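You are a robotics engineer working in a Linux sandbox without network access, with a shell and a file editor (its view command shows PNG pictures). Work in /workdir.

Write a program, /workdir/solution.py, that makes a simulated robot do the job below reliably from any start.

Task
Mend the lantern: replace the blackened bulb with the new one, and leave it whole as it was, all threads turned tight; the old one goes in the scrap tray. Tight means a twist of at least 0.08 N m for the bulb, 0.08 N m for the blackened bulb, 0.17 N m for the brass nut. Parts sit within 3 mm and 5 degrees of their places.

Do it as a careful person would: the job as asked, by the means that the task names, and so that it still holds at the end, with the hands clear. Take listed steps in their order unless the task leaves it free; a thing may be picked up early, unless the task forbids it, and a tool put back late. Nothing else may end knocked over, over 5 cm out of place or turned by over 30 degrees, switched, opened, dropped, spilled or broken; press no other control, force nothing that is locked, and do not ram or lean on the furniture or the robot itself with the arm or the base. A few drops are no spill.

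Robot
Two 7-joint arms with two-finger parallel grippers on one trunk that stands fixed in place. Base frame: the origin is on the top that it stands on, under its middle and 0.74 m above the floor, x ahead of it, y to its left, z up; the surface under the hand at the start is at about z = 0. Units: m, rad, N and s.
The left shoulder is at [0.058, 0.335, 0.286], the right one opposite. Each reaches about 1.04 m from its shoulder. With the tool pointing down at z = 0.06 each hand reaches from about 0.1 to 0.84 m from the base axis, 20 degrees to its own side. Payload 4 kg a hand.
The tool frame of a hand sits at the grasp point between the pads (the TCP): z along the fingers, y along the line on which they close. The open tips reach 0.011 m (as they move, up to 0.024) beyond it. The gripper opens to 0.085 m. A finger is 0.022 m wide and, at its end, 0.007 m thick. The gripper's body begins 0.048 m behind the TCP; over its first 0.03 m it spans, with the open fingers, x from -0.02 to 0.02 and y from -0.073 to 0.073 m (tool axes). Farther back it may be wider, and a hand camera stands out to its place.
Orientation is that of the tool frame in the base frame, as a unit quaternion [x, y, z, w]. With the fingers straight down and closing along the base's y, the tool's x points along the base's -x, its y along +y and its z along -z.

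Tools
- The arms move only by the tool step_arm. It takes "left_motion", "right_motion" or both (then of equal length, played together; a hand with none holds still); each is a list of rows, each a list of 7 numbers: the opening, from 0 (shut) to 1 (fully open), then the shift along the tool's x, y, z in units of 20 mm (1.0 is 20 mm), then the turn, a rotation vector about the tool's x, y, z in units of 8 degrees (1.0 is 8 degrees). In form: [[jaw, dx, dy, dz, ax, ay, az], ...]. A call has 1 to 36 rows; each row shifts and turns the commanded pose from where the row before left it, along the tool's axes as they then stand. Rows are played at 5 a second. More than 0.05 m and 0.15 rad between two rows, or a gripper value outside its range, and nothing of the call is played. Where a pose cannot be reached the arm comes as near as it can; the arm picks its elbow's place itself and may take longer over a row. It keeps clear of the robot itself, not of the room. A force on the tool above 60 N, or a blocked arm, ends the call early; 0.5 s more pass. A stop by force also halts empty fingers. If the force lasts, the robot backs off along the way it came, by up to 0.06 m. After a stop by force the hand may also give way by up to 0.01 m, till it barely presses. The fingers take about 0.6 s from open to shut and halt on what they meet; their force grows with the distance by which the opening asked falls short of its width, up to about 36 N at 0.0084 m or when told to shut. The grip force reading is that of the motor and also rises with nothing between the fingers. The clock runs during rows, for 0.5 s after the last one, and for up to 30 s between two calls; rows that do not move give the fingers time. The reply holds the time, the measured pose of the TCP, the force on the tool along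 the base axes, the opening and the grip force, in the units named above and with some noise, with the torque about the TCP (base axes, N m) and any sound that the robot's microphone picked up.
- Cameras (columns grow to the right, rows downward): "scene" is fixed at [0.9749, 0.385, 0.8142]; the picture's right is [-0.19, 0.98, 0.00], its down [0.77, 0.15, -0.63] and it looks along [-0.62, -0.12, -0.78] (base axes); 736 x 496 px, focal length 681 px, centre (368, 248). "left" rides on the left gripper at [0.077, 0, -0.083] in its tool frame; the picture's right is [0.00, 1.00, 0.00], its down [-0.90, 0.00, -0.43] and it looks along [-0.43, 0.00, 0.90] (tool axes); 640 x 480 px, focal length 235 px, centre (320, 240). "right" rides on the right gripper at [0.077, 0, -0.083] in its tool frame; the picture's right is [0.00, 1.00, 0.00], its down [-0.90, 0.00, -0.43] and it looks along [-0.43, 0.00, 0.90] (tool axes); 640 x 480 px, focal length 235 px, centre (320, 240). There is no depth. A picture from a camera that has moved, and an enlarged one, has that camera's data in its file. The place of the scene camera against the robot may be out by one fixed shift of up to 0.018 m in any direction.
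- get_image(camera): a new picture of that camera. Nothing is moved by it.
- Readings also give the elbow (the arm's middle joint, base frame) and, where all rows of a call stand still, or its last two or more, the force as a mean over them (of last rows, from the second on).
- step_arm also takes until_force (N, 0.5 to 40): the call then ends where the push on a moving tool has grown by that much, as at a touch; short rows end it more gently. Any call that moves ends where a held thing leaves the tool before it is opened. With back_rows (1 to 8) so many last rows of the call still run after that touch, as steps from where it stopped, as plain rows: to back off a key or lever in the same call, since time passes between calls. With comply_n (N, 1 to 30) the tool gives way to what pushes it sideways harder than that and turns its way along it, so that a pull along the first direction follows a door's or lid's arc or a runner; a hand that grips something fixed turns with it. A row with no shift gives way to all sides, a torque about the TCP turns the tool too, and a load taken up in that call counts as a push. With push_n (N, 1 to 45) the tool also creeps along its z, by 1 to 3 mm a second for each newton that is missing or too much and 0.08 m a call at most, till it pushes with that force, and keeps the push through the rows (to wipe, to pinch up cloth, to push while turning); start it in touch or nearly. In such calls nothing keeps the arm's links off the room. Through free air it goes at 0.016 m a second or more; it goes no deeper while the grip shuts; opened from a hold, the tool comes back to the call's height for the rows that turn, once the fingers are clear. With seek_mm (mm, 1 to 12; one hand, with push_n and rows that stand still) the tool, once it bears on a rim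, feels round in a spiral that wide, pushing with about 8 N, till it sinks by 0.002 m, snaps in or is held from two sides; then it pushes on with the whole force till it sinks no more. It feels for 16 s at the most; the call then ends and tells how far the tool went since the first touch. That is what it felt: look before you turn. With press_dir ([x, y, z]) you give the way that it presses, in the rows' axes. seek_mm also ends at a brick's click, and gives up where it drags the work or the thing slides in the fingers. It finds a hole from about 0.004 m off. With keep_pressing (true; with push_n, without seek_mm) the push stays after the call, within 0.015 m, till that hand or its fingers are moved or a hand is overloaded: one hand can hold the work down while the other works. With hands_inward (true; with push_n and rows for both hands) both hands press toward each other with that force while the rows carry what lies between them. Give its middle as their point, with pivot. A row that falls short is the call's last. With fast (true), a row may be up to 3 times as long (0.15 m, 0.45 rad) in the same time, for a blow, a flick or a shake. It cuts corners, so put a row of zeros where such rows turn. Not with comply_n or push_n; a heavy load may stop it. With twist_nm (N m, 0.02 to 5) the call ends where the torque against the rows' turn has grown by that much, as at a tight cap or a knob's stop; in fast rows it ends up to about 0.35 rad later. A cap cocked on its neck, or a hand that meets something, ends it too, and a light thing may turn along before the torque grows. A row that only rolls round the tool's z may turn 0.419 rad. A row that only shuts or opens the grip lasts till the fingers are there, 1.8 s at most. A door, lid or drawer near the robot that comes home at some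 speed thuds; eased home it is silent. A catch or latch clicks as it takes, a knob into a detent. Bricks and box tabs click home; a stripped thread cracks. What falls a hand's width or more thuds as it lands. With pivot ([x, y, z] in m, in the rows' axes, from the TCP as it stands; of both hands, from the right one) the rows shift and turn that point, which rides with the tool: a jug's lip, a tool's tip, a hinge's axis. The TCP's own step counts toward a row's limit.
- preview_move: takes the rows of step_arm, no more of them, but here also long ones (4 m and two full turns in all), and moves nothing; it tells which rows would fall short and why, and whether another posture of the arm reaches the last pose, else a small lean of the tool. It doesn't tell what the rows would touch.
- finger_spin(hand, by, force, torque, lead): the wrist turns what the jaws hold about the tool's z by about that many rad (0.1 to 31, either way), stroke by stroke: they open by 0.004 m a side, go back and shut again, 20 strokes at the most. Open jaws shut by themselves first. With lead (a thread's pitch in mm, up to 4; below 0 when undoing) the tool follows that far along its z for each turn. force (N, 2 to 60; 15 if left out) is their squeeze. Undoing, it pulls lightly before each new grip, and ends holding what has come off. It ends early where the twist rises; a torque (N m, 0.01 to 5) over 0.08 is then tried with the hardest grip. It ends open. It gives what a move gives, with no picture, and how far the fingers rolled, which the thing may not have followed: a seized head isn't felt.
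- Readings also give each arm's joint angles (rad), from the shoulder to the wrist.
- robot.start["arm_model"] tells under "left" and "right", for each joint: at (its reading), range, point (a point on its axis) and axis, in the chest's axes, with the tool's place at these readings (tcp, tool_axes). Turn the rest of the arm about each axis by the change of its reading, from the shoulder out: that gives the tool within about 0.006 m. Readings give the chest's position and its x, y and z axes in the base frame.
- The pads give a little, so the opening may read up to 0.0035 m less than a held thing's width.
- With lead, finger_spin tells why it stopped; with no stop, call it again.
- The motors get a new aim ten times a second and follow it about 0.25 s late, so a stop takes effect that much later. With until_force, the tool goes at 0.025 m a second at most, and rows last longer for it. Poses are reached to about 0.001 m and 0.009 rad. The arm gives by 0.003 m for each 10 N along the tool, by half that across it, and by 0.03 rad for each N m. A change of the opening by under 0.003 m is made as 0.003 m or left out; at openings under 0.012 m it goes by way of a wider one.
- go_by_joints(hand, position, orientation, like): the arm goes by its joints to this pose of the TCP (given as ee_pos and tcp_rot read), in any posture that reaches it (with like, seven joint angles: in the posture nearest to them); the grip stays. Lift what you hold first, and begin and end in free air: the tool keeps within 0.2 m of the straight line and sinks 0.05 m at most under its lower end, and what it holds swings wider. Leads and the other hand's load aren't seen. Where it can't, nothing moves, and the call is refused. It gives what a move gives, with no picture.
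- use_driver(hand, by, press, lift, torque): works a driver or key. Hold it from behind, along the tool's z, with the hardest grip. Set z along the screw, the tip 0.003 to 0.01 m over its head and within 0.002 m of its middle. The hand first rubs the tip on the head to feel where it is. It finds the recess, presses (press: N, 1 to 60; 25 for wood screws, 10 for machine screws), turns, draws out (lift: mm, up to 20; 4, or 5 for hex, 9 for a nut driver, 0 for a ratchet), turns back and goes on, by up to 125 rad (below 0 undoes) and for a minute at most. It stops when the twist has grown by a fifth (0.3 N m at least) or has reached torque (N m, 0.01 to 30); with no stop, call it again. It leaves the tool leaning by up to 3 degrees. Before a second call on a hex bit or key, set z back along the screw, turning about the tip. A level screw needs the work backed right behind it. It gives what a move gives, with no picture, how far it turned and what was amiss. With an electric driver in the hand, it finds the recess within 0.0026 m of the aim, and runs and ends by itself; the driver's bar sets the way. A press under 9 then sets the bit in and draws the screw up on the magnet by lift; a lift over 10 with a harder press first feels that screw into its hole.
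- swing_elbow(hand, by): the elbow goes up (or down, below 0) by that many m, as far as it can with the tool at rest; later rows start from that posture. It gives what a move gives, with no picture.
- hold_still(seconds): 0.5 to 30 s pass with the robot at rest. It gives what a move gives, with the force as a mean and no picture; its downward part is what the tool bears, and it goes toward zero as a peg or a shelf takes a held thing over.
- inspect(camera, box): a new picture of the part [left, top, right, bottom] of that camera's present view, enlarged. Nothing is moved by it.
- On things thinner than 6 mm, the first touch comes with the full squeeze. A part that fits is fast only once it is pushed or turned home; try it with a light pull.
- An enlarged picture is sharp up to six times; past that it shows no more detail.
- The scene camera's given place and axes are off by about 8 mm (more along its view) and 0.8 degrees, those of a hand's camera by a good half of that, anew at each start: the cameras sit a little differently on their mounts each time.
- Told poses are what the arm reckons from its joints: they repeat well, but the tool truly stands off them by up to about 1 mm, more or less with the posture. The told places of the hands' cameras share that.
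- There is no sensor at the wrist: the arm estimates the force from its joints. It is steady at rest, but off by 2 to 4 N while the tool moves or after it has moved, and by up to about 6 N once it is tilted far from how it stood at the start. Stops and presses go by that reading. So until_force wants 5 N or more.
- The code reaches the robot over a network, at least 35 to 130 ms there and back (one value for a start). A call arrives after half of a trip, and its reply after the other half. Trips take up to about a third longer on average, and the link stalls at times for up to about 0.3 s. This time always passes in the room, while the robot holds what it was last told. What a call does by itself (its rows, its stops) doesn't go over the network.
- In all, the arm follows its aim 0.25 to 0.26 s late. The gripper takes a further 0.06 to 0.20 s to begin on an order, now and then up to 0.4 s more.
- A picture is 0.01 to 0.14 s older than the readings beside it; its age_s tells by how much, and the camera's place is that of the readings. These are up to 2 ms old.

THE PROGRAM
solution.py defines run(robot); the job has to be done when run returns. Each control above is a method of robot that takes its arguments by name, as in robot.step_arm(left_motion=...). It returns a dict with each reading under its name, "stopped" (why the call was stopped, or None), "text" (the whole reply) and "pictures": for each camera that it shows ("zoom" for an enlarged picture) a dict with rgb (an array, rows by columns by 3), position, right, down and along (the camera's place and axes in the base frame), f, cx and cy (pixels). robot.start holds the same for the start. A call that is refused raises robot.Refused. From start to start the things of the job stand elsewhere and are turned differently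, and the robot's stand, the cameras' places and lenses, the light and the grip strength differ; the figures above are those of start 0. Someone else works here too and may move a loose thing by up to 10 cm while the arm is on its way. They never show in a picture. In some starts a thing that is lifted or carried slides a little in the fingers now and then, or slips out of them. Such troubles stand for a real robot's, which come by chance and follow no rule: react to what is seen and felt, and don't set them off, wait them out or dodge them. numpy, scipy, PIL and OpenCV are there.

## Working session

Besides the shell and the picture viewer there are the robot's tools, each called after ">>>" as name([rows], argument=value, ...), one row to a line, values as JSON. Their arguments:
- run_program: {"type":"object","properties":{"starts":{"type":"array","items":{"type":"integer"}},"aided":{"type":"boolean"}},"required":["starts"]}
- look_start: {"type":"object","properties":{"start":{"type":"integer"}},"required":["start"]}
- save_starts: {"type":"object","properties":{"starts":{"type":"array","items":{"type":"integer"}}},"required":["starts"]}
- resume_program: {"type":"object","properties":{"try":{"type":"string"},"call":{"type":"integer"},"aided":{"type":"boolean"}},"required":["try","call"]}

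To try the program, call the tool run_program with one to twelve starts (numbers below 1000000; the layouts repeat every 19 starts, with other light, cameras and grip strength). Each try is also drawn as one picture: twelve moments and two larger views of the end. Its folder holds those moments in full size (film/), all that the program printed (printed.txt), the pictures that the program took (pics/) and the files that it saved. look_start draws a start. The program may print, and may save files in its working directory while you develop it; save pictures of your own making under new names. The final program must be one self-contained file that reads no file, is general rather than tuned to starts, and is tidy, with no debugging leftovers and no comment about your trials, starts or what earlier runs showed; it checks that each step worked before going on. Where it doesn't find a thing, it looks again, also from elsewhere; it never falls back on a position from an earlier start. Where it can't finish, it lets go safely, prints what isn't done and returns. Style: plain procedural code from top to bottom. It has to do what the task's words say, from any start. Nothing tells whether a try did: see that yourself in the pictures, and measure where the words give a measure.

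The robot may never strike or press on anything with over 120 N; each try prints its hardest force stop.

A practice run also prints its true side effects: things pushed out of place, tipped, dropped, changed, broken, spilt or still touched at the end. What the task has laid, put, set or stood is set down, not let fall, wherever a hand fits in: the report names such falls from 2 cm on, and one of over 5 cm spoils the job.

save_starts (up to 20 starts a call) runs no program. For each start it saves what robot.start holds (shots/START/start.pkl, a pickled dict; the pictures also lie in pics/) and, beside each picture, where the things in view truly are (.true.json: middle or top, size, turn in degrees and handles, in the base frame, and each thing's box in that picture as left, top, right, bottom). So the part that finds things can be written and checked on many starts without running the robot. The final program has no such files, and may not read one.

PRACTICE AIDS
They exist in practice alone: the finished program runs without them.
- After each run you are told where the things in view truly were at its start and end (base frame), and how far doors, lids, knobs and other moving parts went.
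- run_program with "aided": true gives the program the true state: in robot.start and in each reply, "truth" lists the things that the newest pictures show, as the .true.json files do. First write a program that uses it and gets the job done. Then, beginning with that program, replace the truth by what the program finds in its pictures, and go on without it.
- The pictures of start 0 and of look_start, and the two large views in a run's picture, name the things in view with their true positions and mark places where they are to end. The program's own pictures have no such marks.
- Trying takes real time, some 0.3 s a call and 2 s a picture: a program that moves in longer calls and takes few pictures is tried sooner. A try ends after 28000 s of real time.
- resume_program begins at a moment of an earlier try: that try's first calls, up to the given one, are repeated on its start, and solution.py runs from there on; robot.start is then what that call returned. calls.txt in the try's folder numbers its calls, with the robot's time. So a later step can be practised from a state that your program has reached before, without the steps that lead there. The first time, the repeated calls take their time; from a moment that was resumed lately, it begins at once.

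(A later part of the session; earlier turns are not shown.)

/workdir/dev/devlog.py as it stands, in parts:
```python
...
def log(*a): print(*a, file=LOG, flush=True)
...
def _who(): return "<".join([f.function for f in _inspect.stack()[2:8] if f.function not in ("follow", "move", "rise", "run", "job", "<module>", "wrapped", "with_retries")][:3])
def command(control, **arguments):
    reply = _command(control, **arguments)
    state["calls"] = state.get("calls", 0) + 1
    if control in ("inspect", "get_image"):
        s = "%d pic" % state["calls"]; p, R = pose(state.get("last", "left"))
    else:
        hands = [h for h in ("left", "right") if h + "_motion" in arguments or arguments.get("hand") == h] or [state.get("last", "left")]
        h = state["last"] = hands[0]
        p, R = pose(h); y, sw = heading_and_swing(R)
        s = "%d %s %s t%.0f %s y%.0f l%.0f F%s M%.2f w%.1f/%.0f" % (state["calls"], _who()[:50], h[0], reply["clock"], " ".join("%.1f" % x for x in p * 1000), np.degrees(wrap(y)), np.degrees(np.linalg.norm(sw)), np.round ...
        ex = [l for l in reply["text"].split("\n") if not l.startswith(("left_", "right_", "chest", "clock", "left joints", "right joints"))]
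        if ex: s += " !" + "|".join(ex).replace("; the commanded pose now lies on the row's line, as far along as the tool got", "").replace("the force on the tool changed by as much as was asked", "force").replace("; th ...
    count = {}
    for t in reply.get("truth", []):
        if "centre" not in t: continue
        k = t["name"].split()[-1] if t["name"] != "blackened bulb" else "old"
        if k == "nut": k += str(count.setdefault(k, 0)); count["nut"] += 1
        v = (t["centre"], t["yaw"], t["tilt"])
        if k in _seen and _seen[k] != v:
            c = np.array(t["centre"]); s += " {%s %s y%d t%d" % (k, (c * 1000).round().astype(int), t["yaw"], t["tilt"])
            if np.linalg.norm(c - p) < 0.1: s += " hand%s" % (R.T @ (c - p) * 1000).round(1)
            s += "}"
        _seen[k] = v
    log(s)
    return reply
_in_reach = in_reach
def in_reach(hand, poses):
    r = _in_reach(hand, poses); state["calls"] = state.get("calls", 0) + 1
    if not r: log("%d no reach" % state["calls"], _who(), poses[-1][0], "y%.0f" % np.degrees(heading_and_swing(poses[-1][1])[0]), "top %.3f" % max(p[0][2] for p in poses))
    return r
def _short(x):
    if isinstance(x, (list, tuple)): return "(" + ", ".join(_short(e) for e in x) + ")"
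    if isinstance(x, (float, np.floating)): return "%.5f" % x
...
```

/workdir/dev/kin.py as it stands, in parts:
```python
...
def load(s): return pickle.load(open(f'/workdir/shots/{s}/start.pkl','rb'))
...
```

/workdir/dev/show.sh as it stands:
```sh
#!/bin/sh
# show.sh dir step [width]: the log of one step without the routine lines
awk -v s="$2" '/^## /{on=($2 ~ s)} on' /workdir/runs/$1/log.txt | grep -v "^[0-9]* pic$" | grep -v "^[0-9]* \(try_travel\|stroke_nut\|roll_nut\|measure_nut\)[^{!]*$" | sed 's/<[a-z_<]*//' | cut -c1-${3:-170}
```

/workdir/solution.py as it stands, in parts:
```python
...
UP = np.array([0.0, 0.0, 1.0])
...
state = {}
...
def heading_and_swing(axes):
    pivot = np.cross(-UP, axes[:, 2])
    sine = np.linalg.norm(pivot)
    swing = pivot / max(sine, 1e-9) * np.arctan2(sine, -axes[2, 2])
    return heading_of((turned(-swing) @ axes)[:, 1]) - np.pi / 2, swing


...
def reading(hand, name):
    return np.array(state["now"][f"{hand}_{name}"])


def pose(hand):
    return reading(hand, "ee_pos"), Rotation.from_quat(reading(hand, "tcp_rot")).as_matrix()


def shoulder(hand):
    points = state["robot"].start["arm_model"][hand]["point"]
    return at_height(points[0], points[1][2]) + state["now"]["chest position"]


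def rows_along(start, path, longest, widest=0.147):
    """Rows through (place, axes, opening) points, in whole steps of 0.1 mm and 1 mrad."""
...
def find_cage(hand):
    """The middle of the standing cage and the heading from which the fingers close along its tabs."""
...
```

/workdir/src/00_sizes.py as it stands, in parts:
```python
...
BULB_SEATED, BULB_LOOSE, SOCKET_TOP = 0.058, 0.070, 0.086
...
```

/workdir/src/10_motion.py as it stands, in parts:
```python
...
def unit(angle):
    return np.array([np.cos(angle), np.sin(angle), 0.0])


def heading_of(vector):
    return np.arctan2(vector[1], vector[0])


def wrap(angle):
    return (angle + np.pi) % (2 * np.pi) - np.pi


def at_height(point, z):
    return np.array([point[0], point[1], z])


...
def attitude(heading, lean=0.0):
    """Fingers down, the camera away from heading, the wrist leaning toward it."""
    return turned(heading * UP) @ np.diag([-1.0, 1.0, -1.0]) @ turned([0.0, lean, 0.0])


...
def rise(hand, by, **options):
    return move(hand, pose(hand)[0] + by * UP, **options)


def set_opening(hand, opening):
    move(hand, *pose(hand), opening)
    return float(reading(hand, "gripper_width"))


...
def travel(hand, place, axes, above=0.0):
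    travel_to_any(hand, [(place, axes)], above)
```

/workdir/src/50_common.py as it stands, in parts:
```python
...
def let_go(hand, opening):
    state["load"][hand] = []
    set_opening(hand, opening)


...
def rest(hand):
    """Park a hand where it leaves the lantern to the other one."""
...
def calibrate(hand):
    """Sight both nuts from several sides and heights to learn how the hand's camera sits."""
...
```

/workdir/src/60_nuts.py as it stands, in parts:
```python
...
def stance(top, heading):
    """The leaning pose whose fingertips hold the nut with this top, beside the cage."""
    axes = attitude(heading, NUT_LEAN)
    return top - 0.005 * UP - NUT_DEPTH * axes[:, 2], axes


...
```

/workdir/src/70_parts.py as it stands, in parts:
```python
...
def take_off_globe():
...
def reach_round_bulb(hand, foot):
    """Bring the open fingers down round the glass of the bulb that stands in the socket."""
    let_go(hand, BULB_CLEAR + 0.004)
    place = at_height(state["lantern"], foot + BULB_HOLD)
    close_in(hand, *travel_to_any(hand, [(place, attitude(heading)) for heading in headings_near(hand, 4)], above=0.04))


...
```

View /workdir/runs/015_start2/film.png

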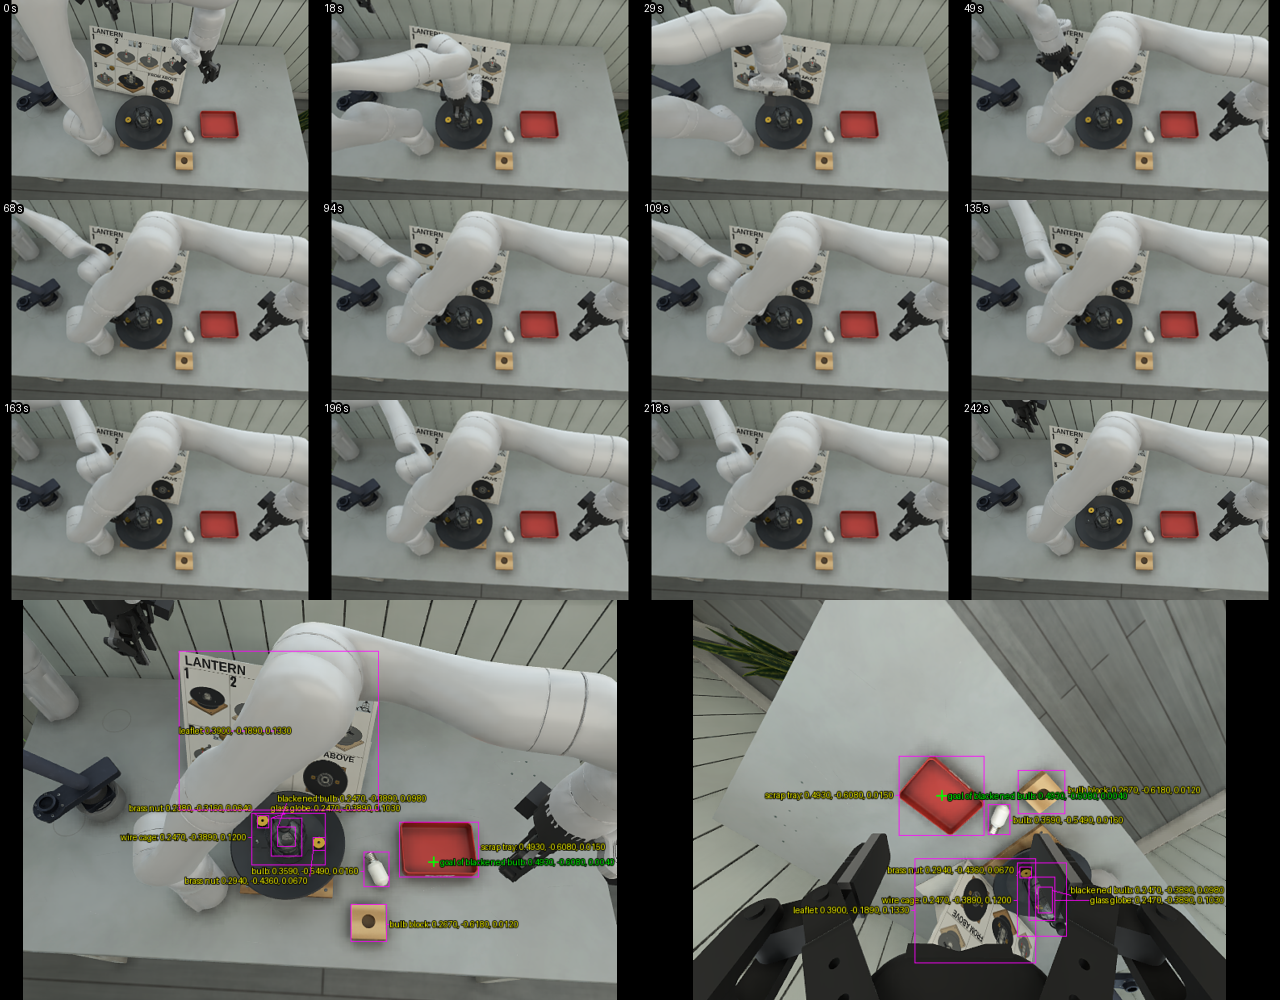

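```bash
cd /workdir; cat dev/build.sh dev/ed.py; echo; echo == 5; dev/show.sh 015_start5 "put_back_cage" 200 | tail -22; echo == 6;  dev/show.sh 015_start6 "scrap_old|stand_new|screw_in|put_back" 260 | tail -70
```

```text
#!/bin/sh
cd /workdir; cat src/*.py > solution.py; [ "$1" = final ] || cat dev/devlog.py >> solution.py; python3 -m pyflakes solution.py 2>/dev/null; python3 -c "import solution"; wc -l solution.py
def sub(p,a,b):
    p='/workdir/src/'+p; s=open(p).read(); assert s.count(a)==1,(p,a[:60],s.count(a)); open(p,'w').write(s.replace(a,b))
def fn(p,name,new):
    import re
    p='/workdir/src/'+p; s=open(p).read()
    m=re.search(r'^def %s\(.*?(?=^(def |# -----)|\Z)'%name,s,re.S|re.M); assert m,name
    new=new.strip('\n'); open(p,'w').write(s[:m.start()]+(new+'\n\n\n' if new else '')+s[m.end():])

== 5
## put_back_cage at call 307 t751
308 set_opening r t752 248.3 -388.1 187.6 y-128 l0 F[-1  0  0] M0.08 w40.5/0
309 no reach try_travel [ 0.3899 -0.6988  0.175 ] y45 top 0.190
310 no reach try_travel [ 0.3899 -0.6988  0.175 ] y45 top 0.190
311 no reach try_travel [ 0.3899 -0.6988  0.175 ] y-135 top 0.190
312 no reach try_travel [ 0.3899 -0.6988  0.175 ] y-135 top 0.190
  RAISE find_cage Trouble('the right hand finds no clear way')
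  RAISE put_back_cage Trouble('the right hand finds no clear way') ['put_back_cage', 'wrapped', 'find_cage', 'travel_to_any']
== 6
## scrap_old_bulb at call 195 t436
196 set_opening l t437 552.9 654.9 134.6 y-135 l0 F[ 0 -1  0] M0.16 w50.6/0
200 close_in l t443 389.1 247.7 166.7 y-135 l0 F[ 0 -1  0] M0.08 w50.6/0
201 close_in l t445 389.4 247.2 125.9 y-135 l0 F[ 0 -1  1] M0.22 w50.6/0
202 unscrew_old_bulb l t518 389.2 247.5 135.2 y-135 l1 F[ 0 -1 -1] M0.15 w48.0/0 !fingers rolled: -12.566|strokes: 6 {old [389 248 105] y45 t0 hand[-0.1 -0.1 30.2]}
203 unscrew_old_bulb l t561 388.6 246.2 144.3 y25 l1 F[-1  0 -1] M0.11 w32.3/44 !fingers rolled: -9.076|strokes: 4|stopped: it has come off its thread and is still held {old [389 247 114] y-161 t0 hand[-0.5  0.1 30.3]}
204 set_opening l t562 388.6 246.1 145.3 y25 l1 F[ 0 -1 -1] M0.11 w32.3/28 {old [389 247 115] y-161 t0 hand[-0.5  0.3 30.3]}
205 unscrew_old_bulb l t564 388.6 245.7 170.4 y25 l1 F[ 0 -1 -1] M0.03 w32.3/27 {old [389 246 140] y-161 t0 hand[-0.3 -0.3 30.4]}
207 try_travel l t573 543.6 439.0 193.5 y103 l0 F[-1  0 -1] M0.14 w32.3/28 {old [544 439 163] y-83 t0 hand[ 0.2 -0.3 30.5]}
208 try_travel l t575 586.0 491.8 200.1 y25 l0 F[ 0  0 -1] M0.17 w32.3/27 {old [586 492 170] y-161 t0 hand[ 0.1  0.2 30.1]}
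210 no reach try_travel [0.5374 0.4532 0.048 ] y-15 top 0.200
211 no reach try_travel [0.5374 0.4532 0.048 ] y-15 top 0.200
213 try_travel l t584 535.2 446.5 108.5 y-56 l51 F[-1  1  0] M0.12 w32.3/27 {old [517 461  90] y107 t52 hand[-0.1 -0.4 29.7]}
214 try_travel l t585 532.7 444.1 105.2 y-40 l54 F[0 1 0] M0.26 w32.3/27 {old [514 460  87] y129 t54 hand[-0.3  0.2 30.6]}
215 try_travel l t586 532.4 444.6 68.9 y-40 l54 F[0 2 0] M0.07 w32.3/27 {old [514 460  51] y130 t54 hand[-0.4  0.1 29.9]}
216 scrap_old_bulb l t588 532.8 444.4 51.2 y-40 l54 F[0 1 0] M0.13 w32.3/27 !row 7 (left hand): force {old [514 460  34] y129 t57 hand[ 0.3  0.1 29.9]}
217 set_opening l t589 533.0 444.1 51.6 y-40 l54 F[0 1 0] M0.17 w46.1/0 {old [527 448  21] y42 t91 hand[-20.7  -0.8  23.6]}
218 scrap_old_bulb l t590 531.5 444.4 112.0 y-40 l54 F[0 1 0] M0.09 w46.1/0 {old [531 452  21] y48 t91 hand[-70.6   5.6  57.6]}
## stand_new_bulb at call 218 t590
219 set_opening l t591 531.8 444.3 111.6 y-40 l54 F[0 1 0] M0.08 w46.1/0
  = find_bulb ([0.6221 0.212  0.0165], -0.17233)
230 close_in l t602 624.2 211.7 70.4 y170 l20 F[-1 -1  0] M0.21 w46.1/0
231 close_in l t605 624.1 212.2 29.6 y170 l20 F[0 0 1] M0.09 w46.1/0
232 set_opening l t606 624.4 211.9 29.8 y170 l20 F[-1  0  1] M0.03 w32.6/26 {bulb [610 214  16] y-99 t91 hand[-9.   0.4 17.9]}
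  = pick_new_bulb ([-0.0468  0.      0.0307], [ 0.9411  0.     -0.3381])
233 stand_new_bulb l t607 623.8 211.2 69.4 y170 l20 F[ 0 -1  0] M0.05 w32.6/26 {bulb [609 214  56] y-99 t91 hand[-9.6 -0.3 17.7]}
234 no reach try_travel [0.3779 0.2407 0.1245] y-150 top 0.165
236 try_travel l t615 403.3 237.6 165.4 y-118 l62 F[ 0  0 -1] M0.19 w32.3/25 {bulb [415 239 149] y-111 t30 hand[-10.7  -0.4  17.2]}
237 try_travel l t617 378.0 240.0 164.8 y-150 l70 F[ 1  1 -1] M0.05 w32.3/24 {bulb [389 246 149] y-120 t4 hand[-10.7   0.4  17.1]}
238 pic {bulb [389 247 149] y-120 t4 hand[-10.5  -0.5  17.6]}
239 land l t618 378.4 241.1 149.4 y-150 l70 F[0 0 0] M0.11 w32.3/25 {bulb [389 248 133] y-120 t4 hand[-11.2  -0.6  17.4]}
240 land l t619 378.3 241.1 149.5 y-150 l70 F[0 0 0] M0.11 w32.3/25 {bulb [389 248 134] y-120 t4 hand[-10.3  -0.5  17.2]}
241 land l t620 377.7 239.5 149.6 y-150 l70 F[-1  2  0] M-0.08 w32.3/25 {bulb [389 246 133] y-120 t4 hand[-11.2   0.1  17.9]}
242 land l t621 377.5 240.9 149.7 y-150 l70 F[-1  1  0] M-0.02 w32.3/25 {bulb [388 247 133] y-120 t4 hand[-11.6   0.   17.1]}
243 feel_down l t624 378.8 241.7 131.1 y-150 l71 F[0 1 0] M0.18 w32.3/25 !row 12 (left hand): force {bulb [390 248 115] y-120 t3 hand[-10.9   0.2  17.5]}
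244 set_opening l t625 377.7 241.2 131.0 y-150 l70 F[-1  1  0] M0.11 w46.1/0 {bulb [389 248 108] y-121 t0 hand[-17.1  -0.1  20.2]}
245 stand_new_bulb l t627 377.4 241.1 201.7 y-150 l70 F[-1  1 -2] M-0.16 w46.1/0
## screw_in_new_bulb at call 245 t627
246 set_opening l t628 377.4 241.2 201.4 y-150 l70 F[-1  0 -2] M-0.08 w49.9/0
251 close_in l t641 388.7 247.2 178.2 y-150 l0 F[-1  0  1] M0.17 w49.9/0
252 close_in l t643 389.4 247.5 137.9 y-149 l0 F[0 0 1] M0.19 w49.9/0
253 screw_in_new_bulb l t694 389.2 247.8 131.4 y31 l1 F[-1  0  0] M0.11 w47.7/0 !fingers rolled: 12.566|strokes: 5 {bulb [389 248 101] y-122 t0 hand[-0.2  0.2 30.4]}
254 screw_in_new_bulb l t735 389.6 247.6 128.6 y91 l1 F[-2  0  0] M0.12 w47.7/0 !fingers rolled: 6.021|strokes: 5|stopped: the twist at the wrist rose to the torque asked for {bulb [389 248  98] y-119 t0 hand[-0.3 -0.1 30.6]}
255 set_opening l t736 389.5 247.5 128.7 y91 l2 F[-1  0  1] M0.12 w50.9/0
256 screw_in_new_bulb l t737 388.7 246.7 178.6 y91 l1 F[0 0 1] M0.16 w50.9/0
## put_back_globe at call 256 t737
257 set_opening l t739 389.0 247.9 178.7 y91 l1 F[-1  0  0] M0.20 w80.6/0
  = find_globe [0.5533 0.6558 0.076 ]
264 close_in l t746 553.8 656.1 122.2 y90 l0 F[-1  0  0] M0.19 w80.6/0
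265 close_in l t748 553.4 656.1 71.9 y90 l0 F[-1  0  1] M0.19 w80.6/0
266 set_opening l t750 553.7 656.0 71.8 y90 l0 F[-1  0  0] M0.26 w57.9/18
268 try_travel l t752 552.8 655.9 90.2 y90 l0 F[-1  0 -1] M0.18 w57.9/19 {globe [553 656  47] y47 t0 hand[-0.1 -0.3 43.2]}
269 try_travel l t756 388.5 247.4 227.5 y90 l1 F[-1  1  0] M0.13 w57.3/21 {globe [388 262 187] y53 t27 hand[-14.7   0.8  40.5]} {old [537 440  21] y48 t91} {tray [516 439  15] y28 t0}
270 put_back_globe l t759 389.7 247.8 192.2 y90 l0 F[-1  0 -1] M0.12 w57.0/20 !row 2 (left hand): force {globe [389 273 162] y40 t56 hand[-25.3   0.5  30.1]}
  RAISE put_back_globe Trouble('the globe catches on the bulb') ['wrapped', 'put_back_globe']
```

```bash
cd /workdir; python3 - <<'E'
import sys; sys.path.insert(0,'dev')
from kin import *
np.set_printoptions(precision=3,suppress=True,linewidth=200)
st=load(5)
for h in ('left','right'):
    m=st['arm_model'][h]
    print(h); print(np.array(m['at'])); print(np.array(m['range']).T); print(np.array(m['point'])); print(np.array(m['axis']))
E
dev/show.sh 015_start5 "screw_in|put_back_globe" 200 | tail -22; grep -n "lost\|left the tool" runs/015_start6/log.txt | cut -c1-300; cat runs/015_start6/printed.txt | head
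```

```text
left
[ 0.716  0.562 -0.024  0.875  0.015  1.705  2.409]
[[-3.054 -2.199 -3.054  0.035 -3.054 -2.042 -3.054]
 [ 3.054  2.199  3.054  2.531  3.054  2.042  3.054]]
[[ 0.06   0.33  -0.128]
 [ 0.064  0.334  0.   ]
 [ 0.152  0.265  0.178]
 [ 0.232  0.187  0.356]
 [ 0.381  0.044  0.384]
 [ 0.459 -0.027  0.398]
 [ 0.459 -0.027  0.231]]
[[ 0.     0.    -1.   ]
 [ 0.657  0.754  0.   ]
 [ 0.402 -0.35   0.846]
 [ 0.671  0.741 -0.013]
 [ 0.735 -0.664  0.134]
 [ 0.67   0.742  0.002]
 [ 0.002  0.001 -1.   ]]
right
[-0.295  0.339  0.496  1.33  -0.159  1.511 -2.368]
[[-3.054 -2.199 -3.054  0.035 -3.054 -2.042 -3.054]
 [ 3.054  2.199  3.054  2.531  3.054  2.042  3.054]]
[[ 0.06  -0.33  -0.128]
 [ 0.058 -0.335  0.   ]
 [ 0.123 -0.361  0.199]
 [ 0.195 -0.377  0.396]
 [ 0.347 -0.519  0.383]
 [ 0.423 -0.593  0.376]
 [ 0.423 -0.593  0.209]]
[[ 0.     0.     1.   ]
 [ 0.291  0.957  0.   ]
 [-0.318  0.097 -0.943]
 [ 0.685  0.711 -0.158]
 [-0.712  0.699  0.059]
 [ 0.701  0.714 -0.   ]
 [-0.001  0.001  1.   ]]
281 close_in r t616 249.0 -388.1 178.4 y-124 l0 F[-1  0 -2] M0.08 w50.0/0
282 close_in r t618 248.3 -389.0 137.8 y-124 l0 F[-2  1  0] M0.03 w50.0/0
283 screw_in_new_bulb r t680 247.6 -389.0 130.9 y-124 l1 F[-2  1 -2] M0.16 w47.6/0 !fingers rolled: 12.566|strokes: 6 {bulb [ 247 -389  101] y-116 t0 hand[ 0.  -1.1 29.9]}
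284 screw_in_new_bulb r t722 247.5 -389.3 128.0 y-128 l1 F[-1  3  1] M0.02 w47.9/0 !fingers rolled: 6.126|strokes: 5|stopped: the twist at the wrist rose to the torque asked for {bulb [ 247 -389   98]
285 set_opening r t724 247.5 -389.3 128.0 y-128 l1 F[-1  3  1] M0.01 w50.7/0
286 screw_in_new_bulb r t725 247.4 -388.9 178.2 y-128 l1 F[-3  0 -1] M-0.01 w50.7/0
## put_back_globe at call 286 t725
287 set_opening r t726 247.4 -389.0 178.1 y-128 l2 F[-3  0 -1] M-0.02 w79.9/0
  = find_globe [ 0.5637 -0.3767  0.076 ]
294 close_in r t731 563.9 -376.7 122.2 y-128 l1 F[-1  0 -1] M0.05 w79.9/0
295 close_in r t734 563.9 -377.0 72.4 y-128 l0 F[-2  1 -1] M0.09 w79.9/0
296 set_opening r t735 563.8 -377.1 72.1 y-128 l0 F[-2  0  0] M0.11 w57.5/21 {globe [ 563 -376   47] y-43 t0 hand[ 0.4 -1.3 25.1]}
298 try_travel r t736 563.7 -376.8 90.0 y-128 l0 F[-1  1 -3] M0.03 w57.5/21 {globe [ 564 -376   65] y-43 t0 hand[ 0.8 -0.3 25. ]}
299 try_travel r t739 247.9 -388.3 228.1 y-128 l0 F[-1  2  0] M0.09 w57.5/21 {globe [ 248 -388  203] y-43 t0 hand[ 0.3 -0.1 25.1]}
300 put_back_globe r t743 248.0 -388.8 146.5 y-128 l1 F[-3  0 -2] M0.11 w57.5/21 {globe [ 248 -388  122] y-43 t0 hand[ 0.8 -0.6 24.5]}
301 land r t744 247.9 -389.2 143.2 y-128 l1 F[-2 -2 -2] M0.05 w57.5/21 {globe [ 248 -389  119] y-43 t0 hand[ 0.4 -0.2 24.2]}
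302 land r t744 248.9 -387.6 143.0 y-128 l0 F[-2 -1 -2] M-0.01 w57.5/21 {globe [ 249 -387  118] y-42 t0 hand[ 0.5 -0.2 25. ]}
303 land r t745 247.9 -388.8 142.7 y-128 l0 F[-1 -1 -2] M0.11 w57.5/21 {globe [ 248 -388  118] y-43 t0 hand[ 0.7 -0.4 24.7]}
304 land r t746 248.8 -388.3 143.0 y-128 l0 F[-1 -1 -2] M0.19 w57.5/22 {globe [ 249 -388  118] y-43 t0 hand[ 0.4  0.1 25. ]}
305 feel_down r t749 248.7 -389.2 127.7 y-128 l0 F[-2  0 -2] M0.05 w57.5/21 !row 10 (right hand): force {globe [ 249 -388  103] y-43 t0 hand[ 1.1 -0.5 24.7]}
306 set_opening r t750 248.5 -388.2 127.6 y-128 l0 F[-2  0 -2] M0.05 w80.2/0 {globe [ 248 -388  103] y-43 t0 hand[-0.2 -0.5 24.6]}
307 put_back_globe r t751 248.1 -388.2 187.3 y-128 l0 F[ 0  1 -1] M0.02 w80.2/0
184:166 take_off_cage l t390 389.0 248.7 258.9 y135 l0 F[ 0  0 -1] M-0.05 w12.2/0 !row 4 (left hand): the held thing left the tool {globe [388 247 103] y45 t0} {cage [381 246 131] y39 t3}
185:  RAISE take_off_cage Slipped('the left hand lost what it held') ['take_off_cage', 'rise', 'move', 'follow']
Trying again: the left hand lost what it held.
Not done: the globe catches on the bulb.
```

```bash
cd /workdir; python3 - <<'E'
s=open('dev/devlog.py').read()
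s=s.replace('''        ex = [l for l''','''        s += " e%.0f" % swivel(h)
        if control != "step_arm": s += " q%s" % reading(h, "joint angles").round(1)
        ex = [l for l''')
s=s.replace('''def command(control''','''def swivel(h):
    p, R = pose(h); w = p - 0.31 * R[:, 2] - shoulder(h); w /= np.linalg.norm(w)
    side = np.cross(UP, w); side /= np.linalg.norm(side); e = reading(h, "elbow") - shoulder(h)
    return np.degrees(np.arctan2(e @ side, e @ np.cross(w, side)))
def command(control''')
s=s.replace('''_in_reach = in_reach
def in_reach(hand, poses):
    r = _in_reach(hand, poses); state["calls"] = state.get("calls", 0) + 1
    if not r: log("%d no reach" % state["calls"], _who(), poses[-1][0], "y%.0f" % np.degrees(heading_and_swing(poses[-1][1])[0]), "top %.3f" % max(p[0][2] for p in poses))''','''def in_reach(hand, poses):
    rows = rows_along(pose(hand), [(*each, state["opening"][hand]) for each in poses], longest=9, widest=9)
    text = state["robot"].preview_move(**{f"{hand}_motion": rows})["text"]; r = "every row is in reach" in text
    state["calls"] = state.get("calls", 0) + 1
    if not r: log("%d no reach" % state["calls"], _who(), poses[-1][0], "y%.0f" % np.degrees(heading_and_swing(poses[-1][1])[0]), "top %.3f" % max(p[0][2] for p in poses), "n%d" % len(rows), reading(hand, "joint angles").round(1), text.replace("\\n", "|")[:300])''')
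open('dev/devlog.py','w').write(s)
E
cat > dev/probe.sh <<'E'
#!/bin/sh
# probe.sh file.py: solution.py = sources + logger + file (which redefines run or job)
cd /workdir; cat src/*.py dev/devlog.py $1 > solution.py; python3 -c "import solution"
E
chmod +x dev/probe.sh
cat > dev/resume.py <<'E'

def restore(robot, name):
    keep = _pickle.loads(PICKLE)
    start = keep.pop("start")
    state.update(keep); state["now"] = dict(robot.start)
    robot.start = dict(robot.start, **start)
    state["robot"] = robot
E
cat > /tmp/p.py <<'E'

def run(robot):
    keep = _pickle.load(open("/workdir/runs/015_start5/state_307_put_back_cage.pkl", "rb"))
    start = keep.pop("start"); state.update(keep); state["now"] = dict(robot.start)
    class R:
        def __getattr__(s, k): return getattr(robot, k)
    state["robot"] = R(); state["robot"].start = start
    state["now"] = {**start, **state["now"]}
    log(reading("right", "joint angles"), swivel("right"), reading("right", "elbow"))
    try: find_cage("right")
    except Trouble as e: log(e)
    command("swing_elbow", hand="right", by=0.3)
    try: find_cage("right")
    except Trouble as e: log(e)
E
dev/probe.sh /tmp/p.py; ls runs/015_start5/*.pkl; sed -n 305,310p runs/015_start5/calls.txt
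```

```text
runs/015_start5/state_000_prepare.pkl
runs/015_start5/state_037_undo_nut.pkl
runs/015_start5/state_115_park_nut.pkl
runs/015_start5/state_122_undo_nut.pkl
runs/015_start5/state_178_park_nut.pkl
runs/015_start5/state_185_take_off_cage.pkl
runs/015_start5/state_200_take_off_globe.pkl
runs/015_start5/state_214_scrap_old_bulb.pkl
runs/015_start5/state_235_stand_new_bulb.pkl
runs/015_start5/state_276_screw_in_new_bulb.pkl
runs/015_start5/state_286_put_back_globe.pkl
runs/015_start5/state_307_put_back_cage.pkl
305 748.7 s step_arm
306 749.9 s step_arm
307 750.8 s step_arm
308 752.0 s step_arm
309 752.0 s preview_move
310 752.1 s preview_move
```

>>> resume_program(try="015_start5", call=307, aided=true)

```text
start 5: the program ran to its end; ended at 754 s after 9 calls; force stops 0; side effects: none; picture: runs/016_start5/film.png
truly, at the start (base frame, m): glass globe middle [0.247, -0.389, 0.103], turned -45.0 degrees; wire cage middle [0.247, -0.389, 0.12], turned -45.0 degrees; bulb middle [0.383, -0.488, 0.016], turned -91.0 degrees; brass nut middle [0.201, -0.342, 0.067], turned -45.0 degrees; brass nut middle [0.294, -0.436, 0.067], turned -45.0 degrees; blackened bulb middle [0.247, -0.389, 0.098], turned -45.0 degrees; scrap tray top [0.527, -0.559, 0.004], turned 139.0 degrees; leaflet middle [0.346, -0.12, 0.133], turned -51.0 degrees; scrap tray middle [0.527, -0.559, 0.015], turned -41.0 degrees; bulb block middle [0.234, -0.609, 0.012], turned -45.0 degrees
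truly, at the end (base frame, m): glass globe middle [0.248, -0.388, 0.103], turned -43.0 degrees; wire cage middle [0.389, -0.699, 0.064], turned -41.0 degrees; bulb middle [0.247, -0.389, 0.098], turned -114.0 degrees; brass nut middle [0.239, -0.315, 0.064], turned 106.0 degrees; brass nut middle [0.258, -0.462, 0.064], turned 85.0 degrees; blackened bulb middle [0.511, -0.553, 0.02], turned 52.0 degrees; scrap tray top [0.527, -0.559, 0.004], turned 139.0 degrees; bulb block middle [0.234, -0.609, 0.012], turned -45.0 degrees; leaflet middle [0.348, -0.12, 0.133], turned -51.0 degrees; scrap tray middle [0.527, -0.559, 0.015], turned -41.0 degrees
```

```bash
cd /workdir; cat runs/016_start5/log.txt | cut -c1-450; cat runs/016_start5/printed.txt
```

```text
[-1.972 -0.466 -1.159  2.361  2.642 -1.038 -1.114] 38.117308714124 [ 0.1269 -0.148   0.659 ]
308 no reach try_travel<travel_to_any<find_cage [ 0.3899 -0.6988  0.175 ] y45 top 0.187 n15 [-2.  -0.5 -1.2  2.4  2.6 -1.  -1.1] right hand would fall short: row 10, 11, 12, 13, 14, 15 (row 10: joint 1 at its end (1 is at the shoulder); short by 0.025 m and 0.244 rad; another posture of the arm reaches the last pose)
309 no reach try_travel<travel_to_any<find_cage [ 0.3899 -0.6988  0.175 ] y45 top 0.187 n14 [-2.  -0.5 -1.2  2.4  2.6 -1.  -1.1] right hand would fall short: row 9, 10, 11, 12, 13, 14 (row 9: joint 1 at its end (1 is at the shoulder); short by 0.015 m and 0.122 rad; another posture of the arm reaches the last pose)
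310 no reach try_travel<travel_to_any<find_cage [ 0.3899 -0.6988  0.175 ] y-135 top 0.187 n13 [-2.  -0.5 -1.2  2.4  2.6 -1.  -1.1] right hand would fall short: row 8, 9, 10, 11 (row 8: joint 1 at its end (1 is at the shoulder); short by 0.008 m and 0.0 rad; another posture of the arm reaches the last pose)
311 no reach try_travel<travel_to_any<find_cage [ 0.3899 -0.6988  0.175 ] y-135 top 0.187 n26 [-2.  -0.5 -1.2  2.4  2.6 -1.  -1.1] right hand would fall short: row 16, 17, 18, 19, 20, 21, 22, 23, 24, 25, 26 (row 16: joint 1, 7 at its end (1 is at the shoulder); short by 0.012 m and 0.192 rad; another posture of the arm reaches the last pose)
  RAISE find_cage Trouble('the right hand finds no clear way')
the right hand finds no clear way
312 _run_code<_run_module_as_main r t754 248.3 -388.2 187.5 y-128 l0 F[-2  0 -2] M0.19 w80.2/0 e5 q[-1.1 -0.1 -0.7  2.4  3.1 -0.9 -1.8] !right hand out of reach, approached as far as the arm can: row 1
313 no reach try_travel<travel_to_any<find_cage [ 0.3899 -0.6988  0.175 ] y45 top 0.188 n15 [-1.1 -0.1 -0.7  2.4  3.1 -0.9 -1.8] right hand would fall short: row 10, 11, 12, 13, 14, 15 (row 10: joint 1 at its end (1 is at the shoulder); short by 0.025 m and 0.244 rad; another posture of the arm reaches the last pose)
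314 no reach try_travel<travel_to_any<find_cage [ 0.3899 -0.6988  0.175 ] y45 top 0.188 n14 [-1.1 -0.1 -0.7  2.4  3.1 -0.9 -1.8] right hand would fall short: row 9, 10, 11, 12, 13, 14 (row 9: joint 1 at its end (1 is at the shoulder); short by 0.016 m and 0.14 rad; another posture of the arm reaches the last pose)
315 no reach try_travel<travel_to_any<find_cage [ 0.3899 -0.6988  0.175 ] y-135 top 0.188 n13 [-1.1 -0.1 -0.7  2.4  3.1 -0.9 -1.8] right hand would fall short: row 8, 9, 10, 11 (row 8: joint 1 at its end (1 is at the shoulder); short by 0.008 m and 0.0 rad; another posture of the arm reaches the last pose)
316 no reach try_travel<travel_to_any<find_cage [ 0.3899 -0.6988  0.175 ] y-135 top 0.188 n26 [-1.1 -0.1 -0.7  2.4  3.1 -0.9 -1.8] right hand would fall short: row 16, 17, 18, 19, 20, 21, 22, 23, 24, 25, 26 (row 16: joint 1, 7 at its end (1 is at the shoulder); short by 0.012 m and 0.192 rad; another posture of the arm reaches the last pose)
  RAISE find_cage Trouble('the right hand finds no clear way')
the right hand finds no clear way
```

```bash
cd /workdir; cat > dev/probe_head.py <<'E'

def restore(robot, path):
    keep = _pickle.load(open("/workdir/runs/" + path, "rb"))
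    start = keep.pop("start"); state.update(keep)
    class R:
        def __getattr__(s, k): return getattr(robot, k)
    state["robot"] = R(); state["robot"].start = start
    state["now"] = {**start, **dict(robot.start)}
E
sed -i 's#dev/devlog.py \$1#dev/devlog.py dev/probe_head.py $1#' dev/probe.sh
cat > /tmp/p.py <<'E'

def gbj(hand, place, heading):
    b = heading_of(place - shoulder(hand)); s = 1 if hand == "right" else -1
    try:
        r = command("go_by_joints", hand=hand, position=list(place), orientation=list(Rotation.from_matrix(attitude(heading)).as_quat()),
            like=[s * b, 0.3, 0, 1.6, 0, 1.2, s * wrap(heading - b - np.pi)])
        return True
    except state["robot"].Refused as e: log("refused", e)
def run(robot):
    restore(robot, "015_start5/state_307_put_back_cage.pkl")
    rise("right", 0.17)
    p = pose("right")[0]; h = heading_and_swing(pose("right")[1])[0]
    gbj("right", p, h)
    gbj("right", p + 0.2 * unit(state["outward"]), h)
    gbj("right", p + 0.2 * unit(state["outward"]), h - 1)
    gbj("right", p, h)
    rise("right", -0.15)
    command("swing_elbow", hand="right", by=0.3)
E
dev/probe.sh /tmp/p.py
```

```text
(no output)
```

>>> resume_program(try="015_start5", call=307, aided=true)

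```text
start 5: the program ran to its end; ended at 773 s after 7 calls; force stops 0; side effects: none; picture: runs/017_start5/film.png
truly, at the start (base frame, m): glass globe middle [0.247, -0.389, 0.103], turned -45.0 degrees; wire cage middle [0.247, -0.389, 0.12], turned -45.0 degrees; bulb middle [0.383, -0.488, 0.016], turned -91.0 degrees; brass nut middle [0.201, -0.342, 0.067], turned -45.0 degrees; brass nut middle [0.294, -0.436, 0.067], turned -45.0 degrees; blackened bulb middle [0.247, -0.389, 0.098], turned -45.0 degrees; scrap tray top [0.527, -0.559, 0.004], turned 139.0 degrees; leaflet middle [0.346, -0.12, 0.133], turned -51.0 degrees; scrap tray middle [0.527, -0.559, 0.015], turned -41.0 degrees; bulb block middle [0.234, -0.609, 0.012], turned -45.0 degrees
truly, at the end (base frame, m): glass globe middle [0.248, -0.388, 0.103], turned -43.0 degrees; wire cage middle [0.389, -0.699, 0.064], turned -41.0 degrees; bulb middle [0.247, -0.389, 0.098], turned -114.0 degrees; brass nut middle [0.239, -0.315, 0.064], turned 106.0 degrees; brass nut middle [0.258, -0.462, 0.064], turned 85.0 degrees; blackened bulb middle [0.511, -0.553, 0.02], turned 52.0 degrees; scrap tray top [0.527, -0.559, 0.004], turned 139.0 degrees; bulb block middle [0.234, -0.609, 0.012], turned -45.0 degrees; leaflet middle [0.348, -0.12, 0.133], turned -51.0 degrees; scrap tray middle [0.527, -0.559, 0.015], turned -41.0 degrees
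```

```bash
cd /workdir; cat runs/017_start5/log.txt | cut -c1-450; cat runs/017_start5/printed.txt
```

```text
308 _run_code r t752 248.3 -387.9 357.2 y-128 l0 F[-2  2 -1] M0.04 w80.2/0 e48
refused it found no way there; nothing moved
309 gbj<_run_code<_run_module_as_main r t764 390.0 -529.4 356.7 y-128 l0 F[-1  3  0] M0.15 w80.2/0 e-1 q[-0.5  0.2  0.   1.5 -0.   1.5  1.5]
310 gbj<_run_code<_run_module_as_main r t768 389.8 -529.4 356.9 y174 l0 F[1 1 0] M0.11 w80.2/0 e-1 q[-0.5  0.2  0.   1.5 -0.   1.5  0.5]
311 gbj<_run_code<_run_module_as_main r t771 247.9 -387.8 357.3 y-129 l0 F[-1  1  0] M0.10 w80.2/0 e1 q[-0.4 -0.3 -0.   1.9 -0.   1.5  1.2]
312 _run_code r t772 247.4 -387.8 207.4 y-129 l0 F[ 2  0 -2] M0.09 w80.2/0 e-0
313 _run_code<_run_module_as_main r t773 247.6 -387.5 207.6 y-129 l0 F[ 2  0 -2] M0.10 w80.2/0 e-0 q[-0.4 -0.1 -0.   2.3 -0.   0.9  1.2] !right hand out of reach, approached as far as the arm can: row 1
```

```bash
cd /workdir; cat > /tmp/p.py <<'E'

def gbj(hand, place, heading):
    b = heading_of(place - shoulder(hand)); s = 1 if hand == "right" else -1
    try:
        r = command("go_by_joints", hand=hand, position=list(place), orientation=list(Rotation.from_matrix(attitude(heading)).as_quat()),
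            like=[s * b, 0.3, 0, 1.6, 0, 1.2, s * wrap(heading - b - np.pi)])
        return True
    except state["robot"].Refused as e: log("refused", e)
def margin(hand, place, axes, way):
    rows = rows_along(pose(hand), [(place + 0.005 * k * way, axes, 0.03) for k in range(16)], longest=9, widest=9)
    t = state["robot"].preview_move(**{f"{hand}_motion": rows})["text"]
    return t[t.find("(row"):][:60] if "(row" in t else "all"
def run(robot):
    restore(robot, "015_start5/state_307_put_back_cage.pkl")
    rise("right", 0.17)
    p = pose("right")[0]; h = heading_and_swing(pose("right")[1])[0]
    gbj("right", p + 0.2 * unit(state["outward"]), h)
    take_off_globe()
    reach_round_bulb("right", BULB_SEATED)
    for tq in (0.15, 0.15, 0.25, 0.4, 0.6, 1.0):
        r = command("finger_spin", hand="right", by=2.0, lead=3.6, torque=tq)
        log(tq, [t for t in r["truth"] if t["name"] == "bulb"])
    let_go("right", 0.05); rise("right", 0.1)
    top = state["tops"][0]
    for b, d, z in ((-45, 0.55, 0.34), (-80, 0.55, 0.25), (-95, 0.6, 0.22)):
        place = at_height(shoulder("right") + d * unit(np.radians(b)), z)
        travel("right", place, attitude(np.radians(b + 150)))
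        command("swing_elbow", hand="right", by=0.3)
        place, axes = stance(top + 0.006 * UP, np.radians(118))
        set_opening("left", 0.032)
        travel("left", place + 0.03 * UP, axes)
        log("  RES", b, d, z, [margin("left", place, axes, unit(np.radians(a))) for a in (180, 240, 300)])
        command("swing_elbow", hand="left", by=0.3)
        log("  RES", b, d, z, [margin("left", place, axes, unit(np.radians(a))) for a in (180, 240, 300)])
        calibrate("left")
        rest("left")
E
dev/probe.sh /tmp/p.py
```

```text
(no output)
```

>>> resume_program(try="015_start5", call=307, aided=true)

```text
start 5: the program crashed; ended at 873 s after 36 calls; force stops 0; side effects: none; picture: runs/018_start5/film.png
truly, at the start (base frame, m): glass globe middle [0.247, -0.389, 0.103], turned -45.0 degrees; wire cage middle [0.247, -0.389, 0.12], turned -45.0 degrees; bulb middle [0.383, -0.488, 0.016], turned -91.0 degrees; brass nut middle [0.201, -0.342, 0.067], turned -45.0 degrees; brass nut middle [0.294, -0.436, 0.067], turned -45.0 degrees; blackened bulb middle [0.247, -0.389, 0.098], turned -45.0 degrees; scrap tray top [0.527, -0.559, 0.004], turned 139.0 degrees; leaflet middle [0.346, -0.12, 0.133], turned -51.0 degrees; scrap tray middle [0.527, -0.559, 0.015], turned -41.0 degrees; bulb block middle [0.234, -0.609, 0.012], turned -45.0 degrees
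truly, at the end (base frame, m): glass globe middle [0.578, -0.751, 0.047], turned -44.0 degrees; wire cage middle [0.389, -0.699, 0.064], turned -41.0 degrees; bulb middle [0.247, -0.389, 0.098], turned -115.0 degrees; brass nut middle [0.239, -0.315, 0.064], turned 106.0 degrees; brass nut middle [0.258, -0.462, 0.064], turned 85.0 degrees; blackened bulb middle [0.511, -0.553, 0.02], turned 52.0 degrees; scrap tray top [0.527, -0.559, 0.004], turned 139.0 degrees; scrap tray middle [0.527, -0.559, 0.015], turned -41.0 degrees; leaflet middle [0.348, -0.12, 0.133], turned -51.0 degrees; bulb block middle [0.234, -0.609, 0.012], turned -45.0 degrees
Traceback (most recent call last):
  File "solution.py", line 1374, in run
    travel("left", place + 0.03 * UP, axes)
    ~~~~~~^^^^^^^^^^^^^^^^^^^^^^^^^^^^^^^^^
  File "solution.py", line 254, in travel
    travel_to_any(hand, [(place, axes)], above)
    ~~~~~~~~~~~~~^^^^^^^^^^^^^^^^^^^^^^^^^^^^^^
  File "solution.py", line 250, in travel_to_any
    raise Trouble(f"the {hand} hand finds no clear way")
<run_path>.Trouble: the left hand finds no clear way
```

```bash
cd /workdir; grep -v " pic$" runs/018_start5/log.txt | sed 's/<[a-z_<]*//' | tail -n +18 | cut -c1-330; cat runs/018_start5/printed.txt
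```

```text
327 try_travel r t793 248.3 -388.1 166.8 y-128 l0 F[0 0 1] M-0.03 w50.0/0 e-1
328 close_in r t793 248.1 -388.1 166.4 y-128 l0 F[0 0 1] M0.05 w50.0/0 e-1
329 close_in r t796 248.1 -388.5 125.7 y-129 l0 F[-1  2  1] M-0.03 w50.0/0 e-2
330 _run_code r t807 248.1 -388.8 126.0 y-132 l0 F[-1  0  0] M0.07 w47.9/0 e-2 q[-0.4  0.1 -0.1  2.5  0.   0.5  1.1] !fingers rolled: 0.035|strokes: 2|stopped: the twist at the wrist rose to the torque asked for {bulb [ 247 -389   98] y-113 t0 hand[-1.  -0.8 28. ]}
0.15 [{'name': 'bulb', 'centre': [0.247, -0.389, 0.098], 'size': [0.033, 0.033, 0.079], 'yaw': -113.0, 'tilt': 0, 'foot_top_z': [0.058, 0.137]}]
331 _run_code r t819 248.1 -388.8 126.1 y-138 l0 F[ 0  1 -1] M0.08 w47.6/0 e-2 q[-0.4  0.1 -0.1  2.5  0.   0.5  1. ] !fingers rolled: 0.035|strokes: 2|stopped: the twist at the wrist rose to the torque asked for
0.15 [{'name': 'bulb', 'centre': [0.247, -0.389, 0.098], 'size': [0.033, 0.033, 0.079], 'yaw': -113.0, 'tilt': 0, 'foot_top_z': [0.058, 0.137]}]
332 _run_code r t832 248.5 -388.6 126.5 y-144 l0 F[-1  2  0] M0.09 w47.9/0 e-1 q[-0.4  0.1 -0.1  2.5  0.   0.5  0.9] !fingers rolled: 0.035|strokes: 2|stopped: the twist at the wrist rose to the torque asked for {bulb [ 247 -389   98] y-114 t0 hand[-1.4 -0.6 28.5]}
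0.25 [{'name': 'bulb', 'centre': [0.247, -0.389, 0.098], 'size': [0.033, 0.033, 0.079], 'yaw': -114.0, 'tilt': 0, 'foot_top_z': [0.058, 0.137]}]
333 _run_code r t844 248.2 -388.9 126.5 y-152 l0 F[-1  2  0] M0.09 w47.9/0 e-1 q[-0.3  0.1 -0.1  2.5  0.   0.5  0.8] !fingers rolled: 0.035|strokes: 2|stopped: the twist at the wrist rose to the torque asked for {bulb [ 247 -389   98] y-111 t0 hand[-0.9 -0.6 28.5]}
0.4 [{'name': 'bulb', 'centre': [0.247, -0.389, 0.098], 'size': [0.033, 0.033, 0.079], 'yaw': -111.0, 'tilt': 0, 'foot_top_z': [0.058, 0.137]}]
334 _run_code r t856 248.5 -388.9 126.7 y-164 l0 F[ 0  1 -1] M0.04 w47.9/0 e-1 q[-0.3  0.1 -0.   2.5  0.   0.5  0.6] !fingers rolled: 0.035|strokes: 2|stopped: the twist at the wrist rose to the torque asked for {bulb [ 247 -389   98] y-112 t0 hand[-1.3 -0.4 28.7]}
0.6 [{'name': 'bulb', 'centre': [0.247, -0.389, 0.098], 'size': [0.033, 0.033, 0.079], 'yaw': -112.0, 'tilt': 0, 'foot_top_z': [0.058, 0.137]}]
335 _run_code r t865 246.3 -384.3 126.0 y81 l0 F[ 0  1 -1] M0.04 w47.9/0 e-0 q[-0.1  0.1  0.2  2.5 -0.   0.5 -1.4] !fingers rolled: 2.007|strokes: 2 {bulb [ 247 -389   98] y-115 t0 hand[ 4.4 -1.5 28. ]}
1.0 [{'name': 'bulb', 'centre': [0.247, -0.389, 0.098], 'size': [0.033, 0.033, 0.079], 'yaw': -115.0, 'tilt': 0, 'foot_top_z': [0.058, 0.137]}]
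336 set_opening r t867 246.3 -384.3 125.9 y81 l0 F[ 0  1 -1] M0.04 w50.7/0 e-0
337 _run_code r t868 246.4 -384.2 226.5 y81 l0 F[-2  1  0] M0.00 w50.7/0 e-3
339 try_travel r t871 449.3 -719.0 337.8 y105 l1 F[ 0  1 -1] M0.02 w50.7/0 e16
340 _run_code r t872 449.4 -718.5 339.0 y105 l0 F[-1  1  0] M0.08 w50.7/0 e15 q[-0.6  0.6  0.4  0.9 -0.2  1.6 -0.4] !right hand out of reach, approached as far as the arm can: row 1
341 set_opening l t872 299.2 116.6 379.2 y138 l0 F[ 0 -1 -1] M0.02 w31.6/0 e1
342 no reach try_travel [ 0.1992 -0.3373  0.1244] y-242 top 0.379 n17 [ 0.9  0.   0.2  1.6 -0.   1.5  0. ] left hand would fall short: row 15, 16, 17 (row 15: the arm would meet the other arm; short by 0.021 m and 0.017 rad; another posture of the arm reaches the last pose)
343 no reach try_travel [ 0.1992 -0.3373  0.1244] y-242 top 0.379 n25 [ 0.9  0.   0.2  1.6 -0.   1.5  0. ] left hand would fall short: row 14, 15, 16, 17, 18, 19, 20, 21, 22, 23, 24, 25 (row 14: the arm would meet the robot's body; short by 0.016 m and 0.209 rad; another posture of the arm reaches the last pose)
Traceback (most recent call last):
  File "solution.py", line 1374, in run
    travel("left", place + 0.03 * UP, axes)
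    ~~~~~~^^^^^^^^^^^^^^^^^^^^^^^^^^^^^^^^^
  File "solution.py", line 254, in travel
    travel_to_any(hand, [(place, axes)], above)
    ~~~~~~~~~~~~~^^^^^^^^^^^^^^^^^^^^^^^^^^^^^^
  File "solution.py", line 250, in travel_to_any
    raise Trouble(f"the {hand} hand finds no clear way")
<run_path>.Trouble: the left hand finds no clear way
```

```bash
cd /workdir; python3 - <<'E'
s=open('/tmp/p.py').read()
a=s.index("    take_off_globe()"); b=s.index("    top = state")
s=s[:a]+s[b:]
s=s.replace("((-45, 0.55, 0.34), (-80, 0.55, 0.25), (-95, 0.6, 0.22))","((-95, 0.6, 0.22), (-80, 0.55, 0.25), (-65, 0.62, 0.22))")
s=s.replace('''        travel("left", place + 0.03 * UP, axes)
''','''        try: travel("left", place + 0.03 * UP, axes)
        except Trouble: continue
''').replace('''        calibrate("left")
''','''        try: calibrate("left")
        except Trouble: pass
''')
open('/tmp/p.py','w').write(s)
E
dev/probe.sh /tmp/p.py
```

```text
(no output)
```

>>> resume_program(try="015_start5", call=307, aided=true)

```text
start 5: the program crashed; ended at 785 s after 36 calls; force stops 0; side effects: none; picture: runs/019_start5/film.png
truly, at the start (base frame, m): glass globe middle [0.247, -0.389, 0.103], turned -45.0 degrees; wire cage middle [0.247, -0.389, 0.12], turned -45.0 degrees; bulb middle [0.383, -0.488, 0.016], turned -91.0 degrees; brass nut middle [0.201, -0.342, 0.067], turned -45.0 degrees; brass nut middle [0.294, -0.436, 0.067], turned -45.0 degrees; blackened bulb middle [0.247, -0.389, 0.098], turned -45.0 degrees; scrap tray top [0.527, -0.559, 0.004], turned 139.0 degrees; leaflet middle [0.346, -0.12, 0.133], turned -51.0 degrees; scrap tray middle [0.527, -0.559, 0.015], turned -41.0 degrees; bulb block middle [0.234, -0.609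, 0.012], turned -45.0 degrees
truly, at the end (base frame, m): glass globe middle [0.248, -0.388, 0.103], turned -43.0 degrees; wire cage middle [0.389, -0.699, 0.064], turned -41.0 degrees; bulb middle [0.247, -0.389, 0.098], turned -114.0 degrees; brass nut middle [0.258, -0.462, 0.064], turned 85.0 degrees; blackened bulb middle [0.511, -0.553, 0.02], turned 52.0 degrees; scrap tray top [0.527, -0.559, 0.004], turned 139.0 degrees; leaflet middle [0.348, -0.12, 0.133], turned -51.0 degrees; bulb block middle [0.234, -0.609, 0.012], turned -45.0 degrees; scrap tray middle [0.527, -0.559, 0.015], turned -41.0 degrees
Traceback (most recent call last):
  File "solution.py", line 1375, in run
    rest("left")
    ~~~~^^^^^^^^
  File "solution.py", line 659, in rest
    travel_to_any(hand, [(place, attitude(each)) for each in (heading, *headings_near(hand, 4))])
    ~~~~~~~~~~~~~^^^^^^^^^^^^^^^^^^^^^^^^^^^^^^^^^^^^^^^^^^^^^^^^^^^^^^^^^^^^^^^^^^^^^^^^^^^^^^^^
  File "solution.py", line 250, in travel_to_any
    raise Trouble(f"the {hand} hand finds no clear way")
<run_path>.Trouble: the left hand finds no clear way
```

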